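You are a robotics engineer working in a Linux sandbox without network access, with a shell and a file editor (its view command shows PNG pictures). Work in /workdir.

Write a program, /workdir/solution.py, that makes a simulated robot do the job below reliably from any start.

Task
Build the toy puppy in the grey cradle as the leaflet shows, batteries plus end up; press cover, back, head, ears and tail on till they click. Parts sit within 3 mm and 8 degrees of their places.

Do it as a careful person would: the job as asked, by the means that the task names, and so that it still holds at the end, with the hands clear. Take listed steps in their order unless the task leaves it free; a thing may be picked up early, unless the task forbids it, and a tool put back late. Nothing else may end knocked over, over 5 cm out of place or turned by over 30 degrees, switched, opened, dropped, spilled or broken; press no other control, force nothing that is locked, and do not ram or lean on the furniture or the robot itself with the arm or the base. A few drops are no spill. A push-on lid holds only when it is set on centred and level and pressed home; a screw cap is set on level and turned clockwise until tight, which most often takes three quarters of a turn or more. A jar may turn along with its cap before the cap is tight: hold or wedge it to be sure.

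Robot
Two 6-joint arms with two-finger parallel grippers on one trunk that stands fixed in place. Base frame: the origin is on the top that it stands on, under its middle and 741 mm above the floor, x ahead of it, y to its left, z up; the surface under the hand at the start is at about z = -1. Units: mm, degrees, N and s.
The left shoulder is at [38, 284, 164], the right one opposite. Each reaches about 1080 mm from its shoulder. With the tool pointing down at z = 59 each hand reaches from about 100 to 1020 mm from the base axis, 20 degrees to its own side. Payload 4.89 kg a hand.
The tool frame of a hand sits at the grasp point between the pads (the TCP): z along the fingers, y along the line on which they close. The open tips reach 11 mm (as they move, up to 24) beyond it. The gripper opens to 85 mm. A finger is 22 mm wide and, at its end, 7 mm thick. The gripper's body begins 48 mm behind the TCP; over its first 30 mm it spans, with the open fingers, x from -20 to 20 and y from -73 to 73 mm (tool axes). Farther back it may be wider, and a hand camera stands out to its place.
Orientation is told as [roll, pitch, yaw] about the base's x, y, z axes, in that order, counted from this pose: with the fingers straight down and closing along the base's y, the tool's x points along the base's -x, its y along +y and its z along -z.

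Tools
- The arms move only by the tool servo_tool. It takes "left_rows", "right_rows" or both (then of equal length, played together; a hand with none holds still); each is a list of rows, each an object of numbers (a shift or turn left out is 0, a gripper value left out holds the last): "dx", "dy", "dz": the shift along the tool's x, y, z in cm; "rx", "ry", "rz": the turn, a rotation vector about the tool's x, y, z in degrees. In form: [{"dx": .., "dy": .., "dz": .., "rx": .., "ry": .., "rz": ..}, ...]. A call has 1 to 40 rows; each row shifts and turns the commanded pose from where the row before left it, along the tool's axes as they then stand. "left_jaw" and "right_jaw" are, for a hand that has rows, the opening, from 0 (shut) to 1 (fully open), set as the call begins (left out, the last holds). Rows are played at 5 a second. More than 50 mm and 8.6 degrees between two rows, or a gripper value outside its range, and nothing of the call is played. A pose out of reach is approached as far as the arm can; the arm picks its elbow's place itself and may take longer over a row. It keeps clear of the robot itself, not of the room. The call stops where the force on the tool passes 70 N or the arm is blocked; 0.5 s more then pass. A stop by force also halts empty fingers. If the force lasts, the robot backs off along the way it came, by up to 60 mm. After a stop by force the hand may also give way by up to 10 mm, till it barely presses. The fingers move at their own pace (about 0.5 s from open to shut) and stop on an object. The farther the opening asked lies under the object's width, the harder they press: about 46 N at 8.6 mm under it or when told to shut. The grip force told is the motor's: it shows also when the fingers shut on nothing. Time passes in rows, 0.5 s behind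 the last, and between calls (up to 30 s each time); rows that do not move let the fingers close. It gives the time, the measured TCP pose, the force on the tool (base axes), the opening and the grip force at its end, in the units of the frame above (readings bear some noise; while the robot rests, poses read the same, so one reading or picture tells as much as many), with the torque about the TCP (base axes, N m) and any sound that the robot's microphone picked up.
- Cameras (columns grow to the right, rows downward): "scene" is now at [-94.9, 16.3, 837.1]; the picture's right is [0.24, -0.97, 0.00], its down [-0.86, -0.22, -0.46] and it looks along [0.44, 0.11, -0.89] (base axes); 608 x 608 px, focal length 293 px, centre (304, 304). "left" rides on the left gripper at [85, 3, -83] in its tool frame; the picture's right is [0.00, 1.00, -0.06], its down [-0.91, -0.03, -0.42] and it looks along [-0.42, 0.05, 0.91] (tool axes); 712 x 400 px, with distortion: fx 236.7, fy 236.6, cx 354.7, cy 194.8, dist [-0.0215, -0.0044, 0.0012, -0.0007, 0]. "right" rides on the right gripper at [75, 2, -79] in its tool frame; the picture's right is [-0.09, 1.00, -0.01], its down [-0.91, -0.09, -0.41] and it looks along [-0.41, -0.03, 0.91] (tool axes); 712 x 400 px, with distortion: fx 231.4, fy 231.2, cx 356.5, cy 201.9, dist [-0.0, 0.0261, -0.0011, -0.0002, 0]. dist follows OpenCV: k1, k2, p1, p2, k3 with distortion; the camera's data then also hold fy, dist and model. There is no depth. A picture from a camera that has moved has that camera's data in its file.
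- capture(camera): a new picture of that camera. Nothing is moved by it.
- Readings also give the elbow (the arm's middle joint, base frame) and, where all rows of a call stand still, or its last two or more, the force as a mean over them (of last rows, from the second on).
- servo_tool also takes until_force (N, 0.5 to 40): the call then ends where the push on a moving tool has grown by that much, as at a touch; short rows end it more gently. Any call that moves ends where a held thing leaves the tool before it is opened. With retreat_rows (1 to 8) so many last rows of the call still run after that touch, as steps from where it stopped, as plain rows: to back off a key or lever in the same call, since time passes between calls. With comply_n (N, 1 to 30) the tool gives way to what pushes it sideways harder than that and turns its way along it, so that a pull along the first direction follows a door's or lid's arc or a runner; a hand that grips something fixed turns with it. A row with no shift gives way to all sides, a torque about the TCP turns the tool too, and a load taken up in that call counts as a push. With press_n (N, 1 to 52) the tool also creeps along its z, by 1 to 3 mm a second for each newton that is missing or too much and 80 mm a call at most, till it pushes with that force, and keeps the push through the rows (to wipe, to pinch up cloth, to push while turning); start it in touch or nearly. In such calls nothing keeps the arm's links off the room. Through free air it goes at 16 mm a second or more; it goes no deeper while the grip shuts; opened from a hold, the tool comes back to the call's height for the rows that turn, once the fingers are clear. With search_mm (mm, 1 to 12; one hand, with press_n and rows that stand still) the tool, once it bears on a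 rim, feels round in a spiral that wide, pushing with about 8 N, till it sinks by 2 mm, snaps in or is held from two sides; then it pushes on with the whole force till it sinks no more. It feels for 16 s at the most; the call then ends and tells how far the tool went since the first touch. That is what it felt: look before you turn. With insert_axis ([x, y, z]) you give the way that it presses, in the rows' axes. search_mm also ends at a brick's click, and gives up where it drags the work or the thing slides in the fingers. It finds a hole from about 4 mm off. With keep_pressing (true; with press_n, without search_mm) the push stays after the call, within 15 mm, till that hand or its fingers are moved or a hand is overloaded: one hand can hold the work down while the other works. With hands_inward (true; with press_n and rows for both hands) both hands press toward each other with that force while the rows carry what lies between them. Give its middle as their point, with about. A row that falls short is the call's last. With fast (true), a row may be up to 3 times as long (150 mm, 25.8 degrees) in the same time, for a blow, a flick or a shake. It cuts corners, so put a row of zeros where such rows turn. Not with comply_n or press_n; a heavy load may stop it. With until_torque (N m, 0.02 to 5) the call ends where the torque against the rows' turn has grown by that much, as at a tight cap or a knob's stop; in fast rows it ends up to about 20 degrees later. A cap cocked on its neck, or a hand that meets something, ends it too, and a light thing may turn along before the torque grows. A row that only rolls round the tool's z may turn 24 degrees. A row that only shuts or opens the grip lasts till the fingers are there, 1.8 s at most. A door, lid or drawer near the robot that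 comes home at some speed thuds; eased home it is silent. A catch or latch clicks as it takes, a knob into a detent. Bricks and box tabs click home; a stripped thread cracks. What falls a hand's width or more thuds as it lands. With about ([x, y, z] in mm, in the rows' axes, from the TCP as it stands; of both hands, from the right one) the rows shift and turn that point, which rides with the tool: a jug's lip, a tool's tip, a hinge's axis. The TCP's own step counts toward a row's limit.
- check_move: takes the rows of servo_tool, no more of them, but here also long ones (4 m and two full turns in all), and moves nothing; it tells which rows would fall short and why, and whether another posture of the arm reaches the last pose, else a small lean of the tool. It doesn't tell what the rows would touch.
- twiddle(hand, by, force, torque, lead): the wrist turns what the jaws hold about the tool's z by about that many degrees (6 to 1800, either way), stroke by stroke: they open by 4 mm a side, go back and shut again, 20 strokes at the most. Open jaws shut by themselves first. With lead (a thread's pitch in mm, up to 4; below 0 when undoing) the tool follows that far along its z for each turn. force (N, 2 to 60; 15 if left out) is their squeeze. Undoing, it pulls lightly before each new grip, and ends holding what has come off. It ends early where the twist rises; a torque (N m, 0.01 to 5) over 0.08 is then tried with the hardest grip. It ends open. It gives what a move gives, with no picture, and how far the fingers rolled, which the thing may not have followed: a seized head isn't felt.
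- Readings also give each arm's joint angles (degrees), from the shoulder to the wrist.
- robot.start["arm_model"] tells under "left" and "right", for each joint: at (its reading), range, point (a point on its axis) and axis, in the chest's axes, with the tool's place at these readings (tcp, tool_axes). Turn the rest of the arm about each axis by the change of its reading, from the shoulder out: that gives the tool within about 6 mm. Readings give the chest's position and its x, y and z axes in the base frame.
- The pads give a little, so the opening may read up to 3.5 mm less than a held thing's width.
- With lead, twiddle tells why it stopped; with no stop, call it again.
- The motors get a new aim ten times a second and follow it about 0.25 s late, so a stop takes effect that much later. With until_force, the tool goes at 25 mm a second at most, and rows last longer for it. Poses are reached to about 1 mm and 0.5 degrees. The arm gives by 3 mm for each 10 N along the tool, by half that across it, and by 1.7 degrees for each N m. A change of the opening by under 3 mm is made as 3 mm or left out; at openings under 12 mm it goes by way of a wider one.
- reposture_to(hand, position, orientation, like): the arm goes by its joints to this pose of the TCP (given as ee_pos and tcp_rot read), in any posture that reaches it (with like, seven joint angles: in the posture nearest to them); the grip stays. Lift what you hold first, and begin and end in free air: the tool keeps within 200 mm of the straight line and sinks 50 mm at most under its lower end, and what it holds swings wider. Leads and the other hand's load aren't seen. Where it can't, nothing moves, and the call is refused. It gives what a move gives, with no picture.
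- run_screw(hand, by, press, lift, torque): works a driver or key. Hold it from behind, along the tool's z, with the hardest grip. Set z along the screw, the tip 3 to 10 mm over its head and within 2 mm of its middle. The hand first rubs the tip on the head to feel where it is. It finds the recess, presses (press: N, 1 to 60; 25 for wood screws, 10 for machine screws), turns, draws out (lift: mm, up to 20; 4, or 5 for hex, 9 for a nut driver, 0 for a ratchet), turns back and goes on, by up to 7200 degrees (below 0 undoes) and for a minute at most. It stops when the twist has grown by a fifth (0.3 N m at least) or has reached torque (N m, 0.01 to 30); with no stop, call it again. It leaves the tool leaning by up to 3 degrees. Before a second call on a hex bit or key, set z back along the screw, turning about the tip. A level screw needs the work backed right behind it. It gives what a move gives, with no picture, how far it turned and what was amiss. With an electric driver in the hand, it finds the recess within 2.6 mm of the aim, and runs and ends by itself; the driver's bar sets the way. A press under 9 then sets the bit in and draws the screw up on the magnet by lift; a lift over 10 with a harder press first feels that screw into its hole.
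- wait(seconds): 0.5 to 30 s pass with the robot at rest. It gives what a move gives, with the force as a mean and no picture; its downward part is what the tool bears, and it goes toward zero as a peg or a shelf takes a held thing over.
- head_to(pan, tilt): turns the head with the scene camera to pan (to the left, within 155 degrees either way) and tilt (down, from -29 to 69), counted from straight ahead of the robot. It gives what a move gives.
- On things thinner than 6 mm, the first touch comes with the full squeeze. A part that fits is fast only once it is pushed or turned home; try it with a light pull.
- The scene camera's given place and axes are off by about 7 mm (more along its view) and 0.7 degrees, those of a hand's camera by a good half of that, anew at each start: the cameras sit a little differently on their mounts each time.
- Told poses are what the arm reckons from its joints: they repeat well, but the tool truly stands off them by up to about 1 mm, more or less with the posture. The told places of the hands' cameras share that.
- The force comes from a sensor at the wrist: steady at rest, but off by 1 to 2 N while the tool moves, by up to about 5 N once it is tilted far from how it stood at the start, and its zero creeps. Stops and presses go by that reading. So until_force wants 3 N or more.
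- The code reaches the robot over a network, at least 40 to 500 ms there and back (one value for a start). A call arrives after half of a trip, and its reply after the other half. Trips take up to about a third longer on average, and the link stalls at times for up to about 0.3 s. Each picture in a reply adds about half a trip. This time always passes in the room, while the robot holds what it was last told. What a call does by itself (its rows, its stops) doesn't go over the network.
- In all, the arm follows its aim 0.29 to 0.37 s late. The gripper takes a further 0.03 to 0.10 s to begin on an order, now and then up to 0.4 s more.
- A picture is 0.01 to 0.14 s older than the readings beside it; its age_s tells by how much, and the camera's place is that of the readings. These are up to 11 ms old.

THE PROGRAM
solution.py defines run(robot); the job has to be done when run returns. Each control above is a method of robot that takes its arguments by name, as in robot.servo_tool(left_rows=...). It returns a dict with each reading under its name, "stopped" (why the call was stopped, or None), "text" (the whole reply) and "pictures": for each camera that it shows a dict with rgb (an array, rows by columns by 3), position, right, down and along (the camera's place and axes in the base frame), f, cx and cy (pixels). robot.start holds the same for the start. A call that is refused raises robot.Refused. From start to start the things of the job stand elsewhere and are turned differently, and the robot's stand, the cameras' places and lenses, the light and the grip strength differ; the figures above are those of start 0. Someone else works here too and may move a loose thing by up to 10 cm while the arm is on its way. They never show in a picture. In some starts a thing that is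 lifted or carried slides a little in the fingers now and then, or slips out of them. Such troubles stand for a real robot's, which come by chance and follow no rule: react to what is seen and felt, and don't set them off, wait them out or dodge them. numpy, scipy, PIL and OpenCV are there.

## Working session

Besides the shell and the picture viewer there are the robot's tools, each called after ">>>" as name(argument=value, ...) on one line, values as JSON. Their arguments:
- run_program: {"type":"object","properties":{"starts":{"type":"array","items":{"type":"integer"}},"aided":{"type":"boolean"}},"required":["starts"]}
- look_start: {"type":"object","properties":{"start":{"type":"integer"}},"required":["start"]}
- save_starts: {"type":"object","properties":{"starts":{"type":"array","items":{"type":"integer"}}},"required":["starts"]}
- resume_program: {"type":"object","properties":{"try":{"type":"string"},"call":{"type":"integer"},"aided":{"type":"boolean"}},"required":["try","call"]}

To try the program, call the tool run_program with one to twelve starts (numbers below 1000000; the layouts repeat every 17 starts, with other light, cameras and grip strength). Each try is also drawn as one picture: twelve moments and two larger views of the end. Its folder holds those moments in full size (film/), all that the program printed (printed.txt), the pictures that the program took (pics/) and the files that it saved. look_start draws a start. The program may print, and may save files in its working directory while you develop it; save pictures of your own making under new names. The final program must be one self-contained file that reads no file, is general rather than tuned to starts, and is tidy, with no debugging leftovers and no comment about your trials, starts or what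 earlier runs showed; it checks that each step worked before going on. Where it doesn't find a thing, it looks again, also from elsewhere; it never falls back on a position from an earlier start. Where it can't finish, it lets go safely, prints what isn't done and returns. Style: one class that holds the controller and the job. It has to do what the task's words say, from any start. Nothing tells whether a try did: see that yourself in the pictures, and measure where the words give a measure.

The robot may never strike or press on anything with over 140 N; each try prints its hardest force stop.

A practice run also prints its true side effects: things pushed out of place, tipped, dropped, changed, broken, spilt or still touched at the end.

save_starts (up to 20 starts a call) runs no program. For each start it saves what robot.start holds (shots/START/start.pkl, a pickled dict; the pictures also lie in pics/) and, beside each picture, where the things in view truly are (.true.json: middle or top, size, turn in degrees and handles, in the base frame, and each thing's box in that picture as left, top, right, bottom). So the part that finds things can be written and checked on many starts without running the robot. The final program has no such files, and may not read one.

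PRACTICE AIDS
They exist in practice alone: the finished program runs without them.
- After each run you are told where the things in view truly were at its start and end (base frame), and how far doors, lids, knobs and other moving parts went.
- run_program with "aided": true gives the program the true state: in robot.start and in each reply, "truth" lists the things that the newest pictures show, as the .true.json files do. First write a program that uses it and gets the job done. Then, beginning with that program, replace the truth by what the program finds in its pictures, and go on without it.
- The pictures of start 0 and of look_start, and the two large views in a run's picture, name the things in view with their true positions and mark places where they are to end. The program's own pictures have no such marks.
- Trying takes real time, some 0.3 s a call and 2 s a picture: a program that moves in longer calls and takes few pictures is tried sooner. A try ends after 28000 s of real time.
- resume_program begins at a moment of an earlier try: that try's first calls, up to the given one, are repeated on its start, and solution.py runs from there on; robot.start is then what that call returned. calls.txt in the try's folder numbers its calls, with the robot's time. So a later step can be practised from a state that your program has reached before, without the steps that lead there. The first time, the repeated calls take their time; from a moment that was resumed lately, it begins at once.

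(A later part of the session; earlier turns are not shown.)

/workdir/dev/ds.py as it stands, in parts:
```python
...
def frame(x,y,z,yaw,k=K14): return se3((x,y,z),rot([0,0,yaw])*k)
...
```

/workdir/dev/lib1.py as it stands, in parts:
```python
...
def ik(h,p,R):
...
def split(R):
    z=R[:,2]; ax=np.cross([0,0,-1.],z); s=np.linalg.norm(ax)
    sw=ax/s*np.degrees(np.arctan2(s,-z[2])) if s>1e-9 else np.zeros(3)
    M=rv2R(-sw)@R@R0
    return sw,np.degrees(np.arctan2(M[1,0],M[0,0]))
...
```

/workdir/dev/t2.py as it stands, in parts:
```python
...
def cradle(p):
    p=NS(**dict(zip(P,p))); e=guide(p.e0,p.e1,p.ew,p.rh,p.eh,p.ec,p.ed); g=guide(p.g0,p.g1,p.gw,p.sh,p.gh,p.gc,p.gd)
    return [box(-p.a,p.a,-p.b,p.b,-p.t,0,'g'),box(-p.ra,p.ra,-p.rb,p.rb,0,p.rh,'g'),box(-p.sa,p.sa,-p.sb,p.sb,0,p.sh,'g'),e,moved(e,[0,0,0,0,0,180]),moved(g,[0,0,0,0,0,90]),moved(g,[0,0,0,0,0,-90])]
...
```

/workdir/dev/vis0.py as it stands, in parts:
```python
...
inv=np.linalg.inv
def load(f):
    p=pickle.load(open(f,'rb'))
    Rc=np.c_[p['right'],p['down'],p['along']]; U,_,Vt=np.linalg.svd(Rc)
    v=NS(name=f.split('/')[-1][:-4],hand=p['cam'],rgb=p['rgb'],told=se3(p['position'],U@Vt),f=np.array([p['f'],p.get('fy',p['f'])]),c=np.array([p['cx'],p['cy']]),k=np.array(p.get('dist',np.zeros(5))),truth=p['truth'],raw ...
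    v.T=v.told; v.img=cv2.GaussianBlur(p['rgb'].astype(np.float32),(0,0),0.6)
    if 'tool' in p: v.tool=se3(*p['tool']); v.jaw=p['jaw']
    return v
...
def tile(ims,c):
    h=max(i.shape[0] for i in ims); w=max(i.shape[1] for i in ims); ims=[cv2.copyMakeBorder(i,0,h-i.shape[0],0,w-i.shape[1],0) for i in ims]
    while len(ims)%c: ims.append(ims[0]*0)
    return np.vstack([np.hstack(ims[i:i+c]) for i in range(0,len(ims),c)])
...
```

```bash
mkdir -p /workdir/dev/src && cd /workdir/dev/src && cat > a_geometry.py <<'E'
"""Builds the toy puppy in its cradle.

Every part has a small mesh model. The hand cameras are calibrated on the cradle and on
the fingers; parts are found by matching the models' colours and edges in the pictures.
Each part is looked at again before it is gripped, measured in the fingers, lined up with
its seat, put in by feel and checked by camera before the next one is fetched.
Lengths are in mm, angles in degrees, poses are 4 x 4 matrices.
"""
import itertools
from types import SimpleNamespace as Record

import cv2
import numpy as np
from numpy.linalg import inv, norm
from scipy.spatial.distance import cdist
from scipy.spatial.transform import Rotation


# ---------------------------------------------------------------------------- geometry

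def shift(x=0.0, y=0.0, z=0.0):
    pose = np.eye(4)
    pose[:3, 3] = x, y, z
    return pose


def turn(x=0.0, y=0.0, z=0.0):
    """The turn by a rotation vector."""
    pose = np.eye(4)
    pose[:3, :3] = cv2.Rodrigues(np.radians([x, y, z]))[0]
    return pose


def twist(six):
    return shift(*six[:3]) @ turn(*six[3:6])


def nudged(pose, six):
    """A pose shifted along the outer axes and turned about its own origin."""
    return shift(*pose[:3, 3]) @ twist(six) @ attitude(pose)


def attitude(pose):
    return shift(*-pose[:3, 3]) @ pose


def rotation_vector(pose):
    return Rotation.from_matrix(pose[:3, :3]).as_rotvec(degrees=True)


def carry(pose, points):
    return np.asarray(points) @ pose[:3, :3].T + pose[:3, 3]


def unit(vectors):
    return vectors / (norm(vectors, axis=-1, keepdims=True) + 1e-12)


def wrap(angle):
    return (angle + 180) % 360 - 180


def heading(pose):
    return np.degrees(np.arctan2(pose[1, 0], pose[0, 0]))


def swing(start, end):
    """The rotation vector of the shortest turn from one direction to another."""
    axis = np.cross(start, end)
    angle = np.degrees(np.arctan2(norm(axis), np.dot(start, end)))
    return angle * (unit(axis) if norm(axis) > 1e-9 else np.array([1.0, 0.0, 0.0]))


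E
cat > b_models.py <<'E'
# ------------------------------------------------------------------------------ meshes

def loft(rings, colours, ends=(True, True)):
    """A solid through rings of corners: its corners, triangles and their colours."""
    rings = np.array(rings, float)
    count, size = rings.shape[:2]
    colours = colours.split() if ' ' in colours else [colours] * (count - 1)
    corners, faces, paints = list(rings.reshape(-1, 3)), [], []
    around = [(i, (i + 1) % size) for i in range(size)]
    for ring, (i, j) in itertools.product(range(count - 1), around):
        a, b = ring * size + i, ring * size + j
        faces += [(a, b, b + size), (a, b + size, a + size)]
        paints += [colours[ring]] * 2
    for ring, closed in zip((0, count - 1), ends):
        if closed:
            first, middle = ring * size, len(corners)
            corners.append(rings[ring].mean(0))
            faces += [(first + i, first + j, middle)[::1 if ring else -1] for i, j in around]
            paints += [colours[-1 if ring else 0]] * size
    return np.array(corners), np.array(faces), paints


def rectangle(x0, x1, y0, y1, z):
    return [(x0, y0, z), (x1, y0, z), (x1, y1, z), (x0, y1, z)]


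def rounded(a, b, radius, z, steps=5):
    signs = (1, 1), (-1, 1), (-1, -1), (1, -1)
    return [(sx * (a - radius) + radius * np.cos(t), sy * (b - radius) + radius * np.sin(t), z)
            for quarter, (sx, sy) in enumerate(signs)
            for t in (quarter + np.linspace(0, 1, steps)) * np.pi / 2]


def oval(a, b, z, x=0.0, y=0.0, power=2.0, steps=20):
    t = np.arange(steps) * 2 * np.pi / steps
    r = (abs(np.cos(t)) ** power + abs(np.sin(t)) ** power) ** (-1 / power)
    return np.c_[x + a * r * np.cos(t), y + b * r * np.sin(t), np.full(steps, z)]


def placed(pose, solid):
    corners, faces, paints = solid
    return carry(pose, corners), faces, paints


def paired(*solids):
    """The solids and their copies half a turn round."""
    return list(solids) + [placed(turn(z=180), solid) for solid in solids]


def box(x0, x1, y0, y1, z0, z1, colour):
    return loft([rectangle(x0, x1, y0, y1, z) for z in (z0, z1)], colour)


def spindle(profile, colours, x=0.0, y=0.0, steps=20, ends=(True, True)):
    return loft([oval(r, r, z, x, y, steps=steps) for r, z in profile], colours, ends)


def slab(outline, ys, colours):
    """An outline in x and z, drawn out along y."""
    return placed(turn(x=90), loft([[(p[0], p[1], -y) for p in outline] for y in ys[::-1]], colours))


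def disc(x, z, radius, y0, y1, colour, steps=16):
    return slab(oval(radius, radius, 0, x, z, steps=steps), (y0, y1), colour)


def peg(x, y, a, b, z0, z1, chamfer, lead):
    return loft([rectangle(x - a + e, x + a - e, y - b + e, y + b - e, z)
                 for e, z in ((0, z0), (0, z1 - lead), (chamfer, z1))], 'tan')


def bead(x, y, z):
    return spindle([(5 * np.cos(t), z + 5 * np.sin(t)) for t in np.linspace(-1.3, 1.3, 5)],
                   'black', x, y, 10)


def cradle_solids():
    def guide(inner, outer):
        return loft([rectangle(inner + e, outer, -12, 12, z)
                     for e, z in ((0, RAIL), (0, 51), (3, 55))], 'white')
    return [box(-104.1, 104.1, -56.1, 56.1, -6, 0, 'grey'),
            box(-95.4, 95.4, -15.5, 15.5, 0, RAIL, 'grey'),
            *paired(guide(85.4, 94.5), placed(turn(z=90), guide(29.4, 36.5)),
                    box(-13.7, 13.7, 15.5, 36.4, 0, RAIL, 'grey'))]


def belly_solids():
    def rim(a, b, radius):
        notch = (6.8, 29.9), (4.4, 25.8), (4.39, 17.4), (-4.39, 17.4), (-4.4, 25.8), (-6.8, 29.9)
        plain = rounded(a, b, radius, 29.9)
        half = plain[:5] + [(x + dx, b, z) for x in (52, -52) for dx, z in notch] + plain[5:10]
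        return np.vstack([half, np.array(half) * [-1, -1, 1]])
    outer, inner = rim(85, 29, 12.3), rim(81.9, 25.9, 9.2)
    return [loft([outer * [1, 1, 0], outer, inner, inner * [1, 1, 0] + [0, 0, 3]], 'cream'),
            box(-73.9, -52.1, -18.8, 18.8, 3, 37.7, 'black'),
            *[spindle([(7.7, 37.7), (7.7, 37.75)], 'black', -63, y) for y in (8.6, -8.6)],
            *paired(spindle([(5, 3), (5, 37), (2.6, 41.3)], 'cream', 16.5, steps=12),
                    box(19, 31, 23.2, 25.6, 3, 35.9, 'cream'),
                    box(-31, -19, 23.2, 25.6, 3, 35.9, 'cream'),
                    box(79.1, 81.6, -8, 8, 3, 35.9, 'cream'))]


def gearbox_solids():
    bosses = ((-49.5, 39.8), (-45.5, 63.8), (2.5, 71.8), (21.5, 69.8), (43.5, 59.8), (50, 35.9),
              (35.5, 13.9), (16.5, 8))
    casing = ((7.8, 7.4), (38.5, 14.1), (45.4, 23.4), (50.4, 44.2), (49.7, 56.9), (37.5, 64.7),
              (29.7, 71.2), (-1.2, 75.4), (-8.1, 72), (-36, 69), (-42.5, 69.7), (-50.8, 59.6),
              (-47.5, 35.9), (7, 36))
    wheels = ((23.6, 39.9, 25.3, -11.9, 0), (23.6, 39.9, 18.3, -14.9, 0), (-18.5, 56.2, 14.7, -12.9, 0),
              (-41.6, 48.1, 6.9, -14.1, 0), (32.8, 30.2, 13, 0, 12.3), (-34.5, 49.9, 11.4, 0, 12.7))
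    return [slab(casing, (-9.5, 9.5), 'orange'),
            *[disc(x, z, 4.2, -12.8, 12.8, 'orange', 8) for x, z in bosses],
            *[disc(*wheel, 'orange') for wheel in wheels],
            box(-46.5, 8, -13.2, 13.2, 0, 36.4, 'orange'),
            box(-22.5, -8.5, -13.5, 12.7, 73.7, 78.7, 'orange'),
            box(18.9, 27.6, 9.5, 22.2, 50.9, 63.9, 'orange'),
            box(8, 18.5, 9.5, 21, 52.3, 64.5, 'metal'),
            box(-11.6, 6.8, 9.5, 15.6, 66.4, 69.4, 'pink'),
            disc(-3.4, 59.7, 7.9, 9.5, 19.4, 'pink', 12),
            disc(23.6, 39.9, 6.4, -17.7, 0, 'green', 12)]


def battery_solids():
    return [spindle([(7.1, z) for z in (0, 35.3, 46.7, 48.3)], 'green yellow metal'),
            spindle([(2.6, 48.3), (2.6, 50)], 'metal', steps=12)]


def cover_solids():
    outside = [rounded(11.5, 20, 3.4, z) for z in (0, 19)]
    return [loft([rounded(8, 16.5, 0.3, z) for z in (16, 0)] + outside, 'grey')]


def leg_solids(inward):
    """A leg whose hip pin points along +y (inward 1) or -y (inward -1)."""
    hip = spindle([(13, -6), (15, -4), (15, 4), (13, 6)], 'tan', 0, HIP, 24)
    paw = (16.8, 10.9, 0), (17.1, 11.5, 3), (17, 11.2, 8), (14.7, 9.3, 12.5), (11.8, 7, 14.8)
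    return [placed(turn(x=90), hip),
            loft([rounded(a, 5.5, 2, z, 2) for a, z in ((9.4, 14.8), (11.9, 52))], 'tan', (True, False)),
            disc(0, HIP, 4, *sorted((6 * inward, 10.3 * inward)), 'tan', 12),
            disc(0, HIP, 6.8, *sorted((10.3 * inward, 12.2 * inward)), 'tan'),
            loft([oval(a, b, z, 4.9, power=3, steps=24) for a, b, z in paw], 'cream')]


def back_solids():
    profile = (0, 0), (0, 45.2), (1.8, 53), (4.5, 57.5), (7.3, 60.5), (12.2, 62)
    return [loft([rounded(85 - e, 29, 11.6 - e / 2, z) * np.array([1, 1 - e / 29, 1])
                  for e, z in profile], 'tan'),
            peg(55, 0, 7, 7, 62, 84, 2, 3), peg(-60, 0, 4, 4, 62, 70, 1.2, 2),
            *[disc(x, z, r, -29.1 - r / 100, 29.1 + r / 100, 'brown', 20)
              for x, z, r in ((-8, 26, 13), (-24, 33, 8), (22, 15, 6))]]


def tail_solids():
    rings = (9.4, 0, 0), (8.4, -0.3, 12), (6.8, -2.4, 25), (6.2, -6.5, 35), (4.2, -11.2, 43), (2, -14, 47)
    return [loft([oval(r, r, z, x) for r, x, z in rings], 'brown brown brown cream cream')]


def collar_solids():
    return [spindle(profile, 'red', steps=28, ends=(False, False)) for profile in (
        [(10.5, 0), (17, 0), (17, 10), (10.5, 10), (10.5, 0), (17, 0)],)]


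def head_solids():
    skull = ((19, 19.4, 0), (25.3, 24.6, 7), (27.4, 26.6, 15), (27.4, 27.1, 23), (27.1, 27, 31),
             (24.8, 25.9, 39), (20.4, 23.2, 44.9))
    snout = (16.3, 11.8, 24), (14.9, 11.4, 38), (12.6, 9.2, 45.1)
    return [loft([oval(a, b, z, power=3, steps=28) for a, b, z in skull], 'tan'),
            *[peg(-3, y, 2.5, 4, 44.9, 51.8, 1, 1.7) for y in (13, -13)],
            placed(turn(z=90) @ turn(x=90),
                   loft([oval(a, b, x, 0, 14.8, power=3) for a, b, x in snout], 'cream')),
            bead(46.3, 0, 19.7), bead(24.1, 10.5, 32.6), bead(24.1, -10.5, 32.6)]


def ear_solids():
    rings = (6.5, 9.3, 0), (6.5, 10.4, 8), (5.7, 9.6, 16), (4.3, 6.4, 24), (2.5, 2.9, 30)
    return [loft([oval(a, b, z, power=3.2, steps=24) for a, b, z in rings], 'brown')]


RAIL = 40.9
HIP = 61.8
SOLIDS = {
    'cradle': cradle_solids(), 'belly': belly_solids(), 'gearbox': gearbox_solids(),
    'battery': battery_solids(), 'cover': cover_solids(), 'left leg': leg_solids(-1),
    'right leg': leg_solids(1), 'back': back_solids(), 'tail': tail_solids(),
    'collar': collar_solids(), 'head': head_solids(), 'ear': ear_solids()}


def make_mesh(solids, scale=1.0):
    """Joins solids into a mesh with its edges and a cloud of points on its surface."""
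    firsts = np.cumsum([0] + [len(solid[0]) for solid in solids])
    corners = scale * np.vstack([solid[0] for solid in solids])
    faces = np.vstack([solid[1] + first for solid, first in zip(solids, firsts)])
    paints = np.array([paint for solid in solids for paint in solid[2]])
    a, b, c = corners[faces].transpose(1, 0, 2)
    normals = np.cross(b - a, c - a)
    areas = np.cumsum(norm(normals, axis=1)) / 2
    normals = unit(normals)
    owner = {(face[i - 1], face[i]): n for n, face in enumerate(faces.tolist()) for i in range(3)}
    edges = np.array([(i, j, n, owner[j, i]) for (i, j), n in owner.items()
                      if i < j and (j, i) in owner])
    flatness = (normals[edges[:, 2]] * normals[edges[:, 3]]).sum(1)
    sharp = (flatness < 0.8) | (paints[edges[:, 2]] != paints[edges[:, 3]])
    kept = sharp | (flatness < 0.99999)
    count = int(np.clip(areas[-1] / 20, 300, 2000))
    under = np.searchsorted(areas, (np.arange(count) + 0.5) / count * areas[-1])
    weights = np.random.default_rng(0).dirichlet([1, 1, 1], count)
    return Record(corners=corners, faces=faces, normals=normals, paints=paints,
                  offsets=(normals * a).sum(1), edges=edges[kept], sharp=sharp[kept],
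                  cloud=np.einsum('ij,ijk->ik', weights, corners[faces[under]]), under=under,
                  middle=(corners.min(0) + corners.max(0)) / 2, half=np.ptp(corners, axis=0) / 2)


E
cat > c_arm.py <<'E'
# ------------------------------------------------------------------- arms and grippers

HANDS = {'left': 1, 'right': -1}
DOWN = turn(y=180).round()


def tip_reach(opening):
    """How far the fingertips stand out beyond the TCP."""
    return np.sqrt(57.15 ** 2 - (opening / 2 - 6) ** 2) - 32.97


def finger_solids(opening):
    """The fingertips as the hand's camera sees them."""
    pad = [(-11.1, -37.2), (11.1, -37.2), (11.1, -4.6), (9.7, -1.2), (6.3, 0.2),
           (-6.3, 0.2), (-9.7, -1.2), (-11.1, -4.6)]
    back = [rectangle(-6.1, 6.1, 6.7, y, z) for y, z in ((14.1, -34), (14, -9.5), (11.8, -5.1))]
    place = shift(0, opening / 2, tip_reach(opening))
    return paired(placed(place, slab(pad, (0.2, 1.6, 6.7), 'grey black')),
                  placed(place, loft(back, 'black', (False, True))))


def gripper_solids(opening):
    """A hull round all of the gripper that can hide something from its camera."""
    y, z = opening / 2, tip_reach(opening)
    links = [rectangle(-21, 21, 10, 75, -60), rectangle(-21, 21, y - 1, y + 30, z - 45),
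             rectangle(-18, 18, y - 1, y + 26, z - 35), rectangle(-8, 8, y + 4, y + 16, z - 33),
             rectangle(-8, 8, y + 4, y + 15, z - 4)]
    return [box(-22, 22, -45, 45, -80, -48, 'black'),
            *paired(box(-11.5, 11.5, y - 0.5, y + 7.5, z - 38, z + 0.3, 'black'), loft(links, 'black'))]


def hand_boxes(opening, closed):
    """Middles and half sizes of boxes round a hand that closes from one opening to another."""
    inner, outer, low, high = closed / 2, opening / 2, tip_reach(opening), tip_reach(closed)
    spans = [(-11, 11, inner, outer + 7, low - 37, high), (-7, 7, inner, outer + 14.5, low - 37, high - 4)]
    spans += [(x0, x1, -y1, -y0, z0, z1) for x0, x1, y0, y1, z0, z1 in spans]
    spans += [(-20, 20, -outer - 16, outer + 16, -60, high - 36),
              (-14, 14, -outer - 33, outer + 33, -60, high - 42), (-20, 20, -73, 73, -90, -42),
              (-42, 42, -45, 45, -260, -72), (-75, 110, -30, 30, -140, -64)]
    spans = np.array(spans).reshape(-1, 3, 2)
    return spans.mean(2), np.ptp(spans, axis=2) / 2


def box_gap(pose, boxes, points):
    """The least distance from the boxes at a pose to the points; below zero inside a box."""
    if not len(points):
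        return np.inf
    beyond = abs(carry(inv(pose), points)[:, None] - boxes[0]) - boxes[1]
    return (norm(np.maximum(beyond, 0), axis=2) + np.minimum(beyond.max(2), 0)).min()


def box_bottom(pose, boxes):
    return (carry(pose, boxes[0])[:, 2] - boxes[1] @ abs(pose[2, :3])).min()


def spheres(*capsules):
    """Rows of x, y, z and radius along capsules."""
    return np.vstack([np.linspace([*a, radius], [*b, radius], 2 + int(norm(b - a) / 40))
                      for a, b, radius in capsules])


def sphere_gap(one, other):
    return (cdist(one[:, :3], other[:, :3]) - one[:, 3:] - other[:, 3]).min()


def posture(hand, tool):
    """The arm at a tool pose, elbow up, or None where its joints cannot bring it there."""
    side, up = HANDS[hand], np.array([0.0, 0.0, 1.0])
    base = np.array([60.0, 420.0 * side, 164.0])
    x, _, z, tcp = tool[:3].T
    outer = tcp - 242 * z
    ahead, across = (outer - base)[:2]
    if np.hypot(ahead, across) < 150:
        return None
    pan = np.arctan2(across, ahead) + side * np.arcsin(134 / np.hypot(ahead, across))
    along = np.array([np.cos(pan), np.sin(pan), 0.0])
    axle = side * np.array([along[1], -along[0], 0.0])
    link = side * unit(np.cross(axle, z))
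    inner = outer - 100 * link
    out, rise = (inner - base) @ along, (inner - base)[2]
    bend = np.arccos(np.clip((out ** 2 + rise ** 2 - 425 ** 2 - 392 ** 2) / (2 * 425 * 392), -1, 1))
    roll = np.degrees(np.arctan2(-side * x @ np.cross(link, z), -x @ link))
    if not 18 < np.degrees(bend) < 160 or abs(z @ axle) > 0.92 or abs(roll) > 169:
        return None
    lift = np.arctan2(out, rise) - np.arctan2(392 * np.sin(bend), 425 + 392 * np.cos(bend))
    elbow = base + 425 * (along * np.sin(lift) + up * np.cos(lift))
    shoulder = base + 138 * axle
    trunk = spheres((base - 164 * up, base, 70), (base, shoulder, 70), (shoulder, elbow + 138 * axle, 70))
    wrist = spheres((inner, outer, 76), (outer, tcp - 130 * z, 76), (tcp - 100 * z, tcp - 50 * z, 48),
                    (*carry(tool, [(0, 50, -50), (0, -50, -50)]), 45),
                    (*carry(tool, [(0, 45, 0), (0, -45, 0)]), 34),
                    (*carry(tool, [(85, 0, -83), (85, 0, -93)]), 30))
    forearm = spheres((elbow, inner - 134 * axle, 65), (inner - 134 * axle, inner, 65))
    mast = spheres((0 * up, 800 * up, 45))
    return Record(body=np.vstack([trunk, forearm, wrist]), winding=np.degrees(pan) + side * roll,
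                  gap=min(sphere_gap(wrist, trunk), sphere_gap(np.vstack([wrist, forearm]), mast)))


def lean_and_yaw(tool):
    lean = swing((0, 0, -1), tool[:3, 2])
    return lean, heading(turn(*-lean) @ tool @ DOWN)


def leg_of_path(hand, start, goal, stride):
    """Poses from start to goal that keep off the arm's own base and within the wrist's range."""
    (lean0, yaw0), (lean1, yaw1) = lean_and_yaw(start), lean_and_yaw(goal)
    first, last = posture(hand, start), posture(hand, goal)
    wound = last.winding - first.winding if first and last else 0
    spin = wound + wrap(yaw1 - yaw0 - wound)
    base = np.array([60, 420 * HANDS[hand]])
    line = np.linspace(start[:3, 3], goal[:3, 3], 61)
    radii = norm(line[:, :2] - base, axis=1)
    least = np.minimum(np.linspace(radii[0], radii[-1], 61), 340)
    line[:, :2] = base + (line[:, :2] - base) * np.maximum(1, least / radii)[:, None]
    length = 60 * norm(np.diff(line, axis=0), axis=1).max()
    angle = np.hypot(norm(lean1 - lean0), spin) + 0.3 * norm(lean1 - lean0)
    count = int(np.ceil(max(1, length / stride, angle / 8)))
    return [shift(*(np.interp(60 * t, range(61), line[:, i]) for i in range(3)))
            @ turn(*(lean0 + t * (lean1 - lean0))) @ turn(z=yaw0 + t * spin) @ DOWN
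            for t in np.arange(1, count + 1) / count]


def rows_along(start, poses):
    steps = [inv(a) @ b for a, b in zip([start] + poses, poses)]
    return [dict(zip(('dx', 'dy', 'dz', 'rx', 'ry', 'rz'),
                     map(float, [*step[:3, 3] / 10, *rotation_vector(step)]))) for step in steps]


E
cd /workdir && cat > /tmp/a.py <<'E'
import sys; sys.path.insert(0,'dev')
import ds, pickle
exec(''.join(open('dev/src/'+f).read() for f in ('a_geometry.py','b_models.py','c_arm.py')))
import lib1
for h in HANDS:
    T=shift(400,100,200)@turn(z=50)@turn(y=20)@DOWN; q=lib1.ik(h,T[:3,3],T[:3,:3]); p=posture(h,T); print(q,(q[5]-q[0])*HANDS[h],p.winding,p.gap)
ims=[]
for f in ('s049_greenbattery_0_0','s051_greenbattery_90_0','s037_puppyhead_0_0','s039_puppyhead_90_0'):
    v=ds.load('runs/004_start0/%s.pkl'%f); print(v.raw.keys()); ims.append(v.rgb[::-1,::-1,::-1].copy())
cv2.imwrite('v/a.png',ds.tile(ims,2))
E
python3 /tmp/a.py; ls runs/009_start14/film
```

```text
[ 16.54  -1.66 113.7  103.79  71.71  65.22] 48.6710860221817 48.6710860221817 212.97495649985325
[45.04 29.8  70.69 80.55 91.69 -4.66] 49.70228965910115 49.70228965910115 229.3535122392671
dict_keys(['position', 'right', 'down', 'along', 'f', 'cx', 'cy', 'fy', 'dist', 'model', 'age_s', 'rgb', 'name', 'truth', 'cam', 'tool', 'jaw'])
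dict_keys(['position', 'right', 'down', 'along', 'f', 'cx', 'cy', 'fy', 'dist', 'model', 'age_s', 'rgb', 'name', 'truth', 'cam', 'tool', 'jaw'])
dict_keys(['position', 'right', 'down', 'along', 'f', 'cx', 'cy', 'fy', 'dist', 'model', 'age_s', 'rgb', 'name', 'truth', 'cam', 'tool', 'jaw'])
dict_keys(['position', 'right', 'down', 'along', 'f', 'cx', 'cy', 'fy', 'dist', 'model', 'age_s', 'rgb', 'name', 'truth', 'cam', 'tool', 'jaw'])
00_0s.png
01_36s.png
02_74s.png
03_120s.png
04_170s.png
05_240s.png
06_331s.png
07_457s.png
08_628s.png
09_737s.png
10_861s.png
11_1002s.png
```

View /workdir/v/a.png

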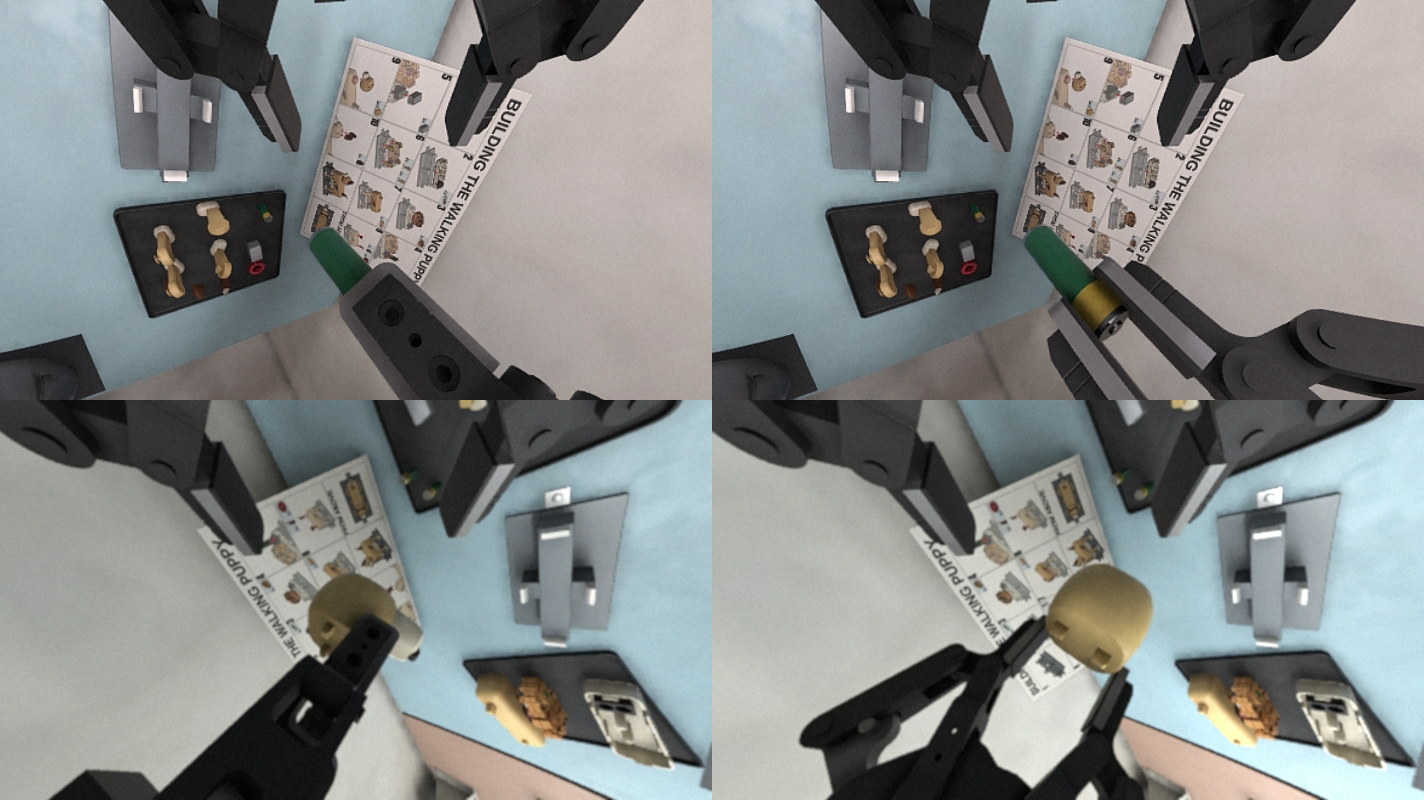

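```bash
cd /workdir && sed -n '/^def run/,$p' runs/006_start0/solution.py | head -40; cut -c1-150 runs/006_start0/printed.txt | head -70
```

```text
def run(robot):
    b=B(robot)
    b.go('left',[400,350,330],R0); b.go('right',[400,-350,330],R0)
    def chk(h,poses):
        p0,Ra=b.pose(h); rows=[]
        for p,R in poses:
            t=Ra.T@(np.array(p)-p0)/10; rv=Rot.from_matrix(Ra.T@R).as_rotvec(degrees=True)
            rows.append(dict(zip(('dx','dy','dz','rx','ry','rz'),map(float,[*t,*rv])))); p0,Ra=np.array(p,float),R
        return robot.check_move(**{h+'_rows':rows})
    r=chk('left',[([232,371,220],R0),([232,371,30],R0)]); print({k:v for k,v in r.items() if k!='truth'})
    r=chk('left',[([332,371,220],R0),([332,371,30],R0)]); print({k:v for k,v in r.items() if k!='truth'})
    r=chk('right',[([232,371,220],R0),([232,371,30],R0)]); print({k:v for k,v in r.items() if k!='truth'})
    for rad in (200,215,230,245,260):
        for yaw in (-90,0,90,170):
            r=chk('left',[([400,420,200],rz(yaw)@R0),([60+rad,420,200],rz(yaw)@R0),([60+rad,420,25],rz(yaw)@R0)])
            print(rad,yaw,r['text'][:300].replace('\n',' | '))
    for park in ([300,420,500],[250,300,600],[300,600,500],[150,800,450]):
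        b.go('left',park,R0)
        print(b.st['left_elbow'])
        for p in ([232,371],[209,429],[254,458],[262,515],[149,210],[115,205],[200,298],[150,0],[300,420]):
            for yaw in (0,90):
                r=chk('right',[([400,0,200],rz(yaw)@R0),([*p,200],rz(yaw)@R0),([*p,25],rz(yaw)@R0)])
                print(p,yaw,r['text'][:300].replace('\n',' | '))
    h='right'
    b.go(h,[400,-100,250],R0)
    def raw(rows,**kw):
        b.st=robot.servo_tool(right_rows=rows,**kw); print(rows[0],len(rows),b.st['right_ee_pos'],b.st['right_tcp_rot'],b.st['right_contact_force'],b.st['right_grip_width'],b.st['time'])
    for i in range(3): raw([{'dx':0}])
    for i in range(6): raw([{'dx':0.03}])
    for i in range(6): raw([{'dx':-0.03}])
    for i in range(4): raw([{'dx':1}]); raw([{'dx':-1}])
    for i in range(4): raw([{'dy':1},{'dx':0},{'dx':0},{'dx':0}]); raw([{'dy':-1},{'dx':0},{'dx':0},{'dx':0}])
    for i in range(3):
        r=robot.wait(seconds=1); print(r['right_ee_pos'],r['right_tcp_rot'],r['right_contact_force'])
    print({k:v for k,v in b.st.items() if k not in('truth','text')})
go left [400. 350. 330.] err [-0.3 -0.3  0. ] [-0.2 -0.1 -0. ] F [0.1, 0.1, 0.5] w 85.3 stop None [] [-11.2, -23.9, 0.0, 111.1, 87.2, 89.8, -11.2] t 1
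go right [ 400. -350.  330.] err [-0.5 -0.3  0.1] [ 0.  -0.2  0. ] F [0.2, 0.2, -0.5] w 85.3 stop None [] [-11.1, -23.9, 0.0, 111.1, 87.3, 90.0, -11.2
{'stopped': None, 'text': "left hand would fall short: row 2 (row 2: the arm would meet the robot's body; short by 159.0 mm and 0.0 degrees; no clear 
{'stopped': None, 'text': 'every row is in reach', 'every row is in reach': '', 'pictures': {}}
{'stopped': None, 'text': 'right hand would fall short: row 2 (row 2: the arm would meet the other arm; short by 82.0 mm and 0.0 degrees; no clear pos
200 -90 left hand would fall short: row 2, 3 (row 2: the arm would meet the robot's body; short by 4.0 mm and 0.0 degrees; another posture of the arm 
200 0 left hand would fall short: row 2, 3 (row 2: the arm would meet the robot's body; short by 4.0 mm and 0.0 degrees; another posture of the arm re
200 90 left hand would fall short: row 2, 3 (row 2: the arm would meet the robot's body; short by 4.0 mm and 0.0 degrees; another posture of the arm r
200 170 left hand would fall short: row 2, 3 (row 2: the arm would meet the robot's body; short by 4.0 mm and 0.0 degrees; another posture of the arm 
215 -90 left hand would fall short: row 3 (row 3: the arm would meet the robot's body; short by 37.0 mm and 0.0 degrees; no clear posture reaches the 
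215 0 left hand would fall short: row 3 (row 3: the arm would meet the robot's body; short by 37.0 mm and 0.0 degrees; no clear posture reaches the la
215 90 left hand would fall short: row 3 (row 3: the arm would meet the robot's body; short by 37.0 mm and 0.0 degrees; no clear posture reaches the l
215 170 left hand would fall short: row 3 (row 3: the arm would meet the robot's body; short by 37.0 mm and 0.0 degrees; no clear posture reaches the 
230 -90 left hand would fall short: row 3 (row 3: the arm would meet the robot's body; short by 25.0 mm and 0.0 degrees; no clear posture reaches the 
230 0 left hand would fall short: row 3 (row 3: the arm would meet the robot's body; short by 25.0 mm and 0.0 degrees; no clear posture reaches the la
230 90 left hand would fall short: row 3 (row 3: the arm would meet the robot's body; short by 25.0 mm and 0.0 degrees; no clear posture reaches the l
230 170 left hand would fall short: row 3 (row 3: the arm would meet the robot's body; short by 25.0 mm and 0.0 degrees; no clear posture reaches the 
245 -90 left hand would fall short: row 3 (row 3: the arm would meet the robot's body; short by 10.0 mm and 0.0 degrees; no clear posture reaches the 
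245 0 left hand would fall short: row 3 (row 3: the arm would meet the robot's body; short by 10.0 mm and 0.0 degrees; no clear posture reaches the la
245 90 left hand would fall short: row 3 (row 3: the arm would meet the robot's body; short by 10.0 mm and 0.0 degrees; no clear posture reaches the l
245 170 left hand would fall short: row 3 (row 3: the arm would meet the robot's body; short by 10.0 mm and 0.0 degrees; no clear posture reaches the 
260 -90 every row is in reach
260 0 every row is in reach
260 90 every row is in reach
260 170 every row is in reach
go left [300. 420. 500.] err [ 0.3  0.3 -0.5] [ 0.  -0.1  0. ] F [0.3, 0.2, -0.4] w 85.3 stop None [] [-34.1, -32.3, 0.0, 88.5, 56.3, 89.9, -34.1] t 1
[-124.0, 286.9, 523.1]
[232, 371] 0 right hand would fall short: row 3 (row 3: the arm would meet the other arm; short by 165.0 mm and 0.0 degrees; no clear posture reaches 
[232, 371] 90 right hand would fall short: row 2, 3 (row 2: the arm would meet the other arm; short by 89.0 mm and 0.0 degrees; no clear posture reach
[209, 429] 0 right hand would fall short: row 3 (row 3: the arm would meet the other arm; short by 139.0 mm and 0.0 degrees; no clear posture reaches 
[209, 429] 90 right hand would fall short: row 2, 3 (row 2: the arm would meet the other arm; short by 150.0 mm and 0.0 degrees; no clear posture reac
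[254, 458] 0 right hand would fall short: row 2, 3 (row 2: the arm would meet the other arm; short by 134.0 mm and 0.0 degrees; no clear posture reach
[254, 458] 90 right hand would fall short: row 2, 3 (row 2: the arm would meet the other arm; short by 134.0 mm and 0.0 degrees; no clear posture reac
[262, 515] 0 right hand would fall short: row 2, 3 (row 2: the arm would meet the other arm; short by 191.0 mm and 0.0 degrees; no clear posture reach
[262, 515] 90 right hand would fall short: row 2, 3 (row 2: the arm would meet the other arm; short by 191.0 mm and 0.0 degrees; no clear posture reac
[149, 210] 0 right hand would fall short: row 2, 3 (row 2: the arm would meet the other arm; short by 58.0 mm and 0.0 degrees; no clear posture reache
[149, 210] 90 right hand would fall short: row 2, 3 (row 2: the arm would meet the other arm; short by 29.0 mm and 0.0 degrees; no clear posture reach
[115, 205] 0 right hand would fall short: row 2, 3 (row 2: the arm would meet the other arm; short by 82.0 mm and 0.0 degrees; no clear posture reache
[115, 205] 90 right hand would fall short: row 2, 3 (row 2: the arm would meet the other arm; short by 27.0 mm and 0.0 degrees; no clear posture reach
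[200, 298] 0 right hand would fall short: row 2, 3 (row 2: the arm would meet the other arm; short by 53.0 mm and 0.0 degrees; no clear posture reache
[200, 298] 90 right hand would fall short: row 2, 3 (row 2: the arm would meet the other arm; short by 88.0 mm and 0.0 degrees; no clear posture reach
[150, 0] 0 every row is in reach
[150, 0] 90 every row is in reach
[300, 420] 0 right hand would fall short: row 2, 3 (row 2: the arm would meet the other arm; short by 89.0 mm and 0.0 degrees; another posture of the 
[300, 420] 90 right hand would fall short: row 2, 3 (row 2: the arm would meet the other arm; short by 89.0 mm and 0.0 degrees; another posture of the
go left [250. 300. 600.] err [-0.7  0.  -0.2] [ 0.2 -0.1  0. ] F [0.5, 0.2, 0.7] w 85.3 stop None [] [-4.0, -25.1, 0.0, 66.8, 41.8, 90.2, -4.0] t 15.9
[-119.9, 400.0, 549.2]
[232, 371] 0 right hand would fall short: row 3 (row 3: the arm would meet the other arm; short by 83.0 mm and 0.0 degrees; another posture of the arm
[232, 371] 90 every row is in reach
[209, 429] 0 right hand would fall short: row 3 (row 3: the arm would meet the other arm; short by 126.0 mm and 0.0 degrees; no clear posture reaches 
[209, 429] 90 right hand would fall short: row 3 (row 3: the arm would meet the other arm; short by 150.0 mm and 0.0 degrees; no clear posture reaches
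[254, 458] 0 right hand would fall short: row 2, 3 (row 2: joint 3 at its end (1 is at the shoulder); short by 22.0 mm and 0.0 degrees; no clear postu
[254, 458] 90 right hand would fall short: row 2, 3 (row 2: joint 3 at its end (1 is at the shoulder); short by 22.0 mm and 0.0 degrees; no clear post
[262, 515] 0 right hand would fall short: row 2, 3 (row 2: joint 3 at its end (1 is at the shoulder); short by 86.0 mm and 0.0 degrees; no clear postu
[262, 515] 90 right hand would fall short: row 2, 3 (row 2: joint 3 at its end (1 is at the shoulder); short by 86.0 mm and 0.0 degrees; no clear post
[149, 210] 0 right hand would fall short: row 2, 3 (row 2: the arm would meet the other arm; short by 10.0 mm and 0.0 degrees; no clear posture reache
[149, 210] 90 right hand would fall short: row 2, 3 (row 2: the arm would meet the other arm; short by 18.0 mm and 0.0 degrees; no clear posture reach
[115, 205] 0 right hand would fall short: row 2, 3 (row 2: the arm would meet the other arm; short by 36.0 mm and 0.0 degrees; no clear posture reache
[115, 205] 90 right hand would fall short: row 2, 3 (row 2: the arm would meet the other arm; short by 29.0 mm and 0.0 degrees; no clear posture reach
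[200, 298] 0 right hand would fall short: row 3 (row 3: the arm would meet the other arm; short by 148.0 mm and 0.0 degrees; no clear posture reaches 
[200, 298] 90 right hand would fall short: row 2, 3 (row 2: the arm would meet the other arm; short by 7.0 mm and 0.0 degrees; no clear posture reache
[150, 0] 0 every row is in reach
[150, 0] 90 every row is in reach
[300, 420] 0 every row is in reach
[300, 420] 90 every row is in reach
go left [300. 600. 500.] err [-0.2 -0.6 -0.9] [-0.2  0.1  0. ] F [0.3, -0.5, -0.1] w 85.3 stop None [] [-63.4, -24.2, 0.0, 85.2, 60.8, 90.0, -63.4] t 
[-12.0, 261.0, 551.7]
[232, 371] 0 right hand would fall short: row 2, 3 (row 2: the arm would meet the other arm; short by 132.0 mm and 0.0 degrees; no clear posture reach
[232, 371] 90 right hand would fall short: row 2, 3 (row 2: the arm would meet the other arm; short by 132.0 mm and 0.0 degrees; no clear posture reac
[209, 429] 0 right hand would fall short: row 2, 3 (row 2: the arm would meet the other arm; short by 194.0 mm and 0.0 degrees; no clear posture reach
```

```bash
cd /workdir && grep "^{'d[xy]" runs/006_start0/printed.txt | cut -c1-62
```

```text
{'dx': 0} 1 [398.9, -100.2, 249.9] [0.1, 0.1, 0.0] [0.1, 0.3, 
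{'dx': 0} 1 [398.9, -100.1, 249.9] [0.1, 0.1, 0.1] [0.4, 0.0, 
{'dx': 0} 1 [398.9, -100.1, 249.9] [0.1, 0.1, 0.1] [0.4, 0.3, 
{'dx': 0.03} 1 [398.9, -100.1, 249.9] [0.1, 0.1, 0.1] [0.3, 0.
{'dx': 0.03} 1 [398.9, -100.1, 249.9] [0.1, 0.1, 0.1] [0.4, -0
{'dx': 0.03} 1 [398.9, -100.1, 249.9] [0.1, 0.1, 0.1] [0.1, 0.
{'dx': 0.03} 1 [398.0, -100.7, 250.1] [0.1, 0.1, 0.0] [0.4, -0
{'dx': 0.03} 1 [398.1, -100.7, 250.1] [0.1, 0.1, 0.0] [0.4, -0
{'dx': 0.03} 1 [398.1, -100.7, 250.1] [0.1, 0.1, 0.0] [0.5, -0
{'dx': -0.03} 1 [398.1, -100.7, 250.1] [0.1, 0.1, 0.0] [0.1, 0
{'dx': -0.03} 1 [398.1, -100.7, 250.1] [0.1, 0.1, 0.0] [0.3, -
{'dx': -0.03} 1 [398.1, -100.7, 250.1] [0.1, 0.1, 0.0] [0.5, -
{'dx': -0.03} 1 [399.0, -100.4, 250.2] [0.1, 0.1, 0.0] [0.1, -
{'dx': -0.03} 1 [398.9, -100.4, 250.2] [0.1, 0.1, 0.0] [-0.1, 
{'dx': -0.03} 1 [398.9, -100.5, 250.2] [0.1, 0.1, 0.0] [0.1, -
{'dx': 1} 1 [389.1, -100.5, 249.7] [0.1, 0.0, 0.0] [0.4, -0.1,
{'dx': -1} 1 [399.7, -100.3, 250.0] [0.1, 0.1, 0.0] [-0.5, 0.8
{'dx': 1} 1 [389.7, -100.4, 249.8] [0.1, 0.0, 0.0] [0.9, 0.1, 
{'dx': -1} 1 [399.6, -100.4, 250.0] [0.1, 0.1, 0.0] [-0.1, 0.4
{'dx': 1} 1 [389.7, -100.7, 249.9] [0.1, 0.0, 0.0] [0.8, 0.3, 
{'dx': -1} 1 [399.1, -100.6, 249.8] [0.1, 0.1, 0.0] [0.0, -0.1
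{'dx': 1} 1 [389.1, -100.8, 250.1] [0.1, 0.0, 0.0] [0.6, -0.2,
{'dx': -1} 1 [399.3, -100.6, 250.3] [0.1, 0.1, 0.0] [-0.4, -0.
{'dy': 1} 4 [399.0, -90.2, 250.3] [0.1, 0.1, 0.0] [0.0, -0.5, 
{'dy': -1} 4 [399.2, -100.3, 250.1] [0.1, 0.1, 0.0] [0.2, 0.6,
{'dy': 1} 4 [399.1, -91.0, 250.2] [0.1, 0.1, 0.0] [0.5, -0.2, 
{'dy': -1} 4 [398.6, -100.2, 250.0] [0.1, 0.1, 0.0] [0.0, -0.2
{'dy': 1} 4 [398.7, -90.6, 250.1] [0.1, 0.1, 0.0] [0.6, -0.9, 
{'dy': -1} 4 [398.9, -100.0, 250.0] [0.1, 0.1, 0.0] [0.0, 0.1,
{'dy': 1} 4 [398.9, -90.7, 249.9] [0.1, 0.1, 0.0] [0.3, -0.3, 
{'dy': -1} 4 [399.2, -100.4, 250.2] [0.1, 0.1, 0.0] [0.2, 0.2,
```

```bash
cd /workdir/dev/src && cat > d_vision.py <<'E'
# ------------------------------------------------------------------- models in pictures

def camera_pose(picture):
    left, _, right = np.linalg.svd(np.c_[picture['right'], picture['down'], picture['along']])
    pose = shift(*picture['position'])
    pose[:3, :3] = left @ right
    return pose


def project(view, points):
    """The pixels of points given in the camera's frame."""
    depth = np.maximum(points[..., 2], 1)
    x, y = points[..., 0] / depth, points[..., 1] / depth
    k1, k2, p1, p2 = view.distortion[:4]
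    r2 = np.minimum(x * x + y * y, 4)
    gain = 1 + k1 * r2 + k2 * r2 * r2
    return view.centre + view.focal * np.stack([x * gain + 2 * p1 * x * y + p2 * (r2 + 2 * x * x),
                                                y * gain + p1 * (r2 + 2 * y * y) + 2 * p2 * x * y], -1)


def in_frame(view, points, pixels):
    height, width = view.image.shape[:2]
    return ((points[..., 2] > 20) & (norm(points[..., :2], axis=-1) < 1.7 * points[..., 2])
            & (pixels > 4).all(-1) & (pixels < [width - 5, height - 5]).all(-1))


def read(image, pixels, method=cv2.INTER_LINEAR):
    """The image at a two-dimensional array of pixels."""
    return cv2.remap(image, pixels.astype(np.float32), None, method, borderMode=cv2.BORDER_REPLICATE)


def facing(mesh, seen):
    """The triangles that face a camera which sees the mesh at the given pose."""
    triangles = carry(seen, mesh.corners)[mesh.faces[mesh.normals @ inv(seen)[:3, 3] > mesh.offsets]]
    return triangles[(triangles[:, :, 2] > 5).all(1)]


def ray_depths(triangles, rays):
    """The depth at which each ray (x / z, y / z) first meets a triangle."""
    flat = triangles[:, :, :2] / triangles[:, :, 2:]
    if len(rays):
        triangles = triangles[(flat.max(1) > rays.min(0)).all(1) & (flat.min(1) < rays.max(0)).all(1)]
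    triangles = triangles[abs(np.linalg.det(triangles)) > 1e-6]
    rays = np.c_[rays, np.ones(len(rays))].astype(np.float32)
    a, b, c = rays @ inv(triangles).astype(np.float32).transpose(2, 1, 0)
    return 1 / np.where((a >= 0) & (b >= 0) & (c >= 0), a + b + c, 0).max(1, initial=1e-9)


def unhidden(view, points, others, across=0.0):
    """Which points of the camera's frame neither the gripper nor the other things hide."""
    triangles = np.vstack([facing(view.gripper, inv(view.mount))]
                          + [facing(thing.mesh, inv(view.pose) @ thing.pose) for thing in others])
    rays = points[:, :2] / points[:, 2:]
    depths = ray_depths(triangles, np.vstack([rays + across, rays - across]))
    return depths.reshape(2, -1).min(0) > points[:, 2] - 4


def outline(view, mesh, seen, others=(), spacing=3.0):
    """Points along the contours and creases of a mesh that show in the view."""
    front = mesh.normals @ inv(seen)[:3, 3] > mesh.offsets
    one, two = front[mesh.edges[:, 2]], front[mesh.edges[:, 3]]
    shown = (one != two) | (one & mesh.sharp)
    edges = np.where(one[:, None], mesh.edges, mesh.edges[:, [1, 0, 3, 2]])[shown]
    corners = carry(seen, mesh.corners)
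    a, b = corners[edges[:, 0]], corners[edges[:, 1]]
    lengths = np.minimum(norm(project(view, a) - project(view, b), axis=1), 500)
    ends = np.cumsum(lengths)
    count = int(np.clip(ends[-1] / spacing, 60, 900))
    stations = (np.arange(count) + 0.5) / count * ends[-1]
    on = np.searchsorted(ends, stations)
    a, b, t = a[on], b[on], (1 - (ends[on] - stations) / (lengths[on] + 1e-9))[:, None]
    near, far = t * np.maximum(a[:, 2:], 1), (1 - t) * np.maximum(b[:, 2:], 1)
    points = a + (b - a) * near / (near + far)
    pixels = project(view, points)
    normals = unit(project(view, points + 0.05 * unit(b - a)) - pixels)[:, ::-1] * [-1, 1]
    kept = np.flatnonzero(in_frame(view, points, pixels))
    rays = points[kept, :2] / points[kept, 2:] + 0.3 * normals[kept] / view.focal
    kept = kept[ray_depths(facing(mesh, seen), rays) > points[kept, 2] - 1.5]
    kept = kept[unhidden(view, points[kept], others, 2 * normals[kept] / view.focal)]
    return Record(points=carry(inv(seen), points[kept]), pixels=pixels[kept], normals=normals[kept],
                  contour=(one != two)[shown][on[kept]], paints=mesh.paints[edges[on[kept], 2]])


def edge_candidates(view, line, reach):
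    """Offsets and qualities of the three best picture edges across each outline point."""
    steps = np.arange(-reach - 1, reach + 1.01, 0.5)
    across = line.pixels[:, None] + steps[:, None] * line.normals[:, None]
    along = line.normals[:, None, ::-1] * [1, -1]
    profile = sum(read(view.image, across + i * along, cv2.INTER_CUBIC) for i in (-1, 0, 1)) / 3
    change = profile[:, 2:] - profile[:, :-2]
    strength = np.sqrt(change.mean(2) ** 2 + 4.5 * change.var(2))
    before, here, after = strength[:, :-2], strength[:, 1:-1], strength[:, 2:]
    peaks = np.where((here > before) & (here >= after), here, 0)
    offsets = steps[2:-2] + 0.25 * (before - after) / np.minimum(before - 2 * here + after, -1e-6)
    best = np.argsort(-peaks, axis=1)[:, :3]
    offsets, peaks = np.take_along_axis(offsets, best, 1), np.take_along_axis(peaks, best, 1)
    quality = peaks ** 2 / (peaks ** 2 + 16) * np.minimum(1, 2 * peaks / (peaks[:, :1] + 1e-6))
    return np.where(peaks > 0, offsets, 99), quality


def fit_edges(items, seen, spread, reaches=(6, 3, 2)):
    """Finds the numbers x that bring the meshes' outlines onto the pictures' edges.

    items lists (view, mesh, things in the way); seen(x) gives each item's pose in its camera's
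    frame; spread tells how far from zero each number is likely to be, or holds it with 0.
    """
    spread = np.array(spread, float)
    free, x = np.flatnonzero(spread), np.zeros(len(spread))
    prior = np.diag(spread[free] ** -2)
    for reach in reaches:
        lines = {i: outline(view, mesh, pose, others)
                 for i, ((view, mesh, others), pose) in enumerate(zip(items, seen(x)))}
        lines = {i: line for i, line in lines.items() if len(line.points) > 3}
        if not lines:
            return Record(x=x, match=0.0, count=0, doubt=spread)

        def offsets(x):
            poses = seen(x)
            return np.concatenate([
                ((project(items[i][0], carry(poses[i], line.points)) - line.pixels) * line.normals).sum(1)
                for i, line in lines.items()])

        found, quality = np.hstack([edge_candidates(items[i][0], line, reach) for i, line in lines.items()])
        slopes = np.stack([offsets(x + 0.01 * np.eye(len(x))[i]) / 0.01 for i in free], 1)
        change = np.zeros(len(free))
        for _ in range(8):
            misses = found - (slopes @ change)[:, None]
            weights = quality / (1 + (misses / (0.5 * reach - 0.35)) ** 2) ** 2
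            misses, weights = misses[np.arange(len(misses)), weights.argmax(1)], weights.max(1)
            normal = slopes.T @ (slopes * weights[:, None]) + prior
            change += np.linalg.solve(normal, slopes.T @ (weights * misses) - prior @ (x[free] + change))
        x[free] += change
    doubt = np.zeros(len(x))
    doubt[free] = np.sqrt(np.diag(inv(normal)))
    return Record(x=x, match=weights.mean(), count=len(weights), doubt=doubt)


E
cat > /workdir/dev/x1.py <<'E'
import pickle
def looking(point, distance, azimuth, elevation, low=5):
    """The tool pose whose camera sees the point so far under its picture's middle."""
    tool = turn(z=azimuth) @ turn(y=elevation - 65 - low) @ DOWN
    eye = shift(*point) @ turn(z=azimuth) @ turn(y=elevation) @ shift(-distance)
    return shift(*eye[:3, 3]) @ tool @ shift(-80, 0, 81)
class X:
    def __init__(s,robot):
        s.robot=robot; s.now=robot.start; s.aim={h:s.tool(h) for h in HANDS}; s.n=0
    def tool(s,h):
        r,p,y=s.now[h+'_tcp_rot']; return shift(*s.now[h+'_ee_pos'])@turn(z=y)@turn(y=p)@turn(x=r)@DOWN
    def go(s,h,T,jaw=None):
        assert posture(h,T),T
        rows=rows_along(s.aim[h],leg_of_path(h,s.aim[h],T,45))+[{'dx':0}]
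        kw={} if jaw is None else {h+'_jaw':jaw/85}
        for i in range(0,len(rows),40): s.now=s.robot.servo_tool(**{h+'_rows':rows[i:i+40]},**kw)
        s.aim[h]=s.tool(h); e=norm((s.aim[h]-T)[:3,3])
        if e>3 or s.now['stopped']: print('short',h,T[:3,3],e,s.now['stopped'])
    def shot(s,h,name):
        r=s.robot.capture(camera=h); p=dict(r['pictures'][h],truth=r.get('truth'),cam=h,tools={a:s.tool(a) for a in HANDS},jaws={a:s.now[a+'_grip_width'] for a in HANDS})
        pickle.dump(p,open('s%03d_%s.pkl'%(s.n,name),'wb')); s.n+=1; return p
def run(robot):
    x=X(robot)
    for h in sorted(HANDS,key=lambda h:-HANDS[h]*x.aim[h][1,3]):
        x.go(h,shift(z=max(0,350-x.aim[h][2,3]))@x.aim[h],70); x.go(h,looking((320,250*HANDS[h],0),440,0,80))
    for h in ('left','right','scene'): x.shot(h,'over')
E
cd /workdir && cat dev/src/[a-d]_*.py dev/x1.py > solution.py && python3 -c "
exec(open('solution.py').read())
for h in HANDS:
    T=looking((320,250*HANDS[h],0),440,0,80); print(T.round(2),posture(h,T).gap)
print(DOWN)"
```

```text
[[-9.8000e-01  0.0000e+00 -1.7000e-01  3.0831e+02]
 [ 0.0000e+00  1.0000e+00  0.0000e+00  2.5000e+02]
 [ 1.7000e-01  0.0000e+00 -9.8000e-01  3.3965e+02]
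 [ 0.0000e+00  0.0000e+00  0.0000e+00  1.0000e+00]] 194.65183913252804
[[-9.8000e-01  0.0000e+00 -1.7000e-01  3.0831e+02]
 [ 0.0000e+00  1.0000e+00  0.0000e+00 -2.5000e+02]
 [ 1.7000e-01  0.0000e+00 -9.8000e-01  3.3965e+02]
 [ 0.0000e+00  0.0000e+00  0.0000e+00  1.0000e+00]] 194.65183913252804
[[-1.  0.  0.  0.]
 [ 0.  1.  0.  0.]
 [-0.  0. -1.  0.]
 [ 0.  0.  0.  1.]]
```

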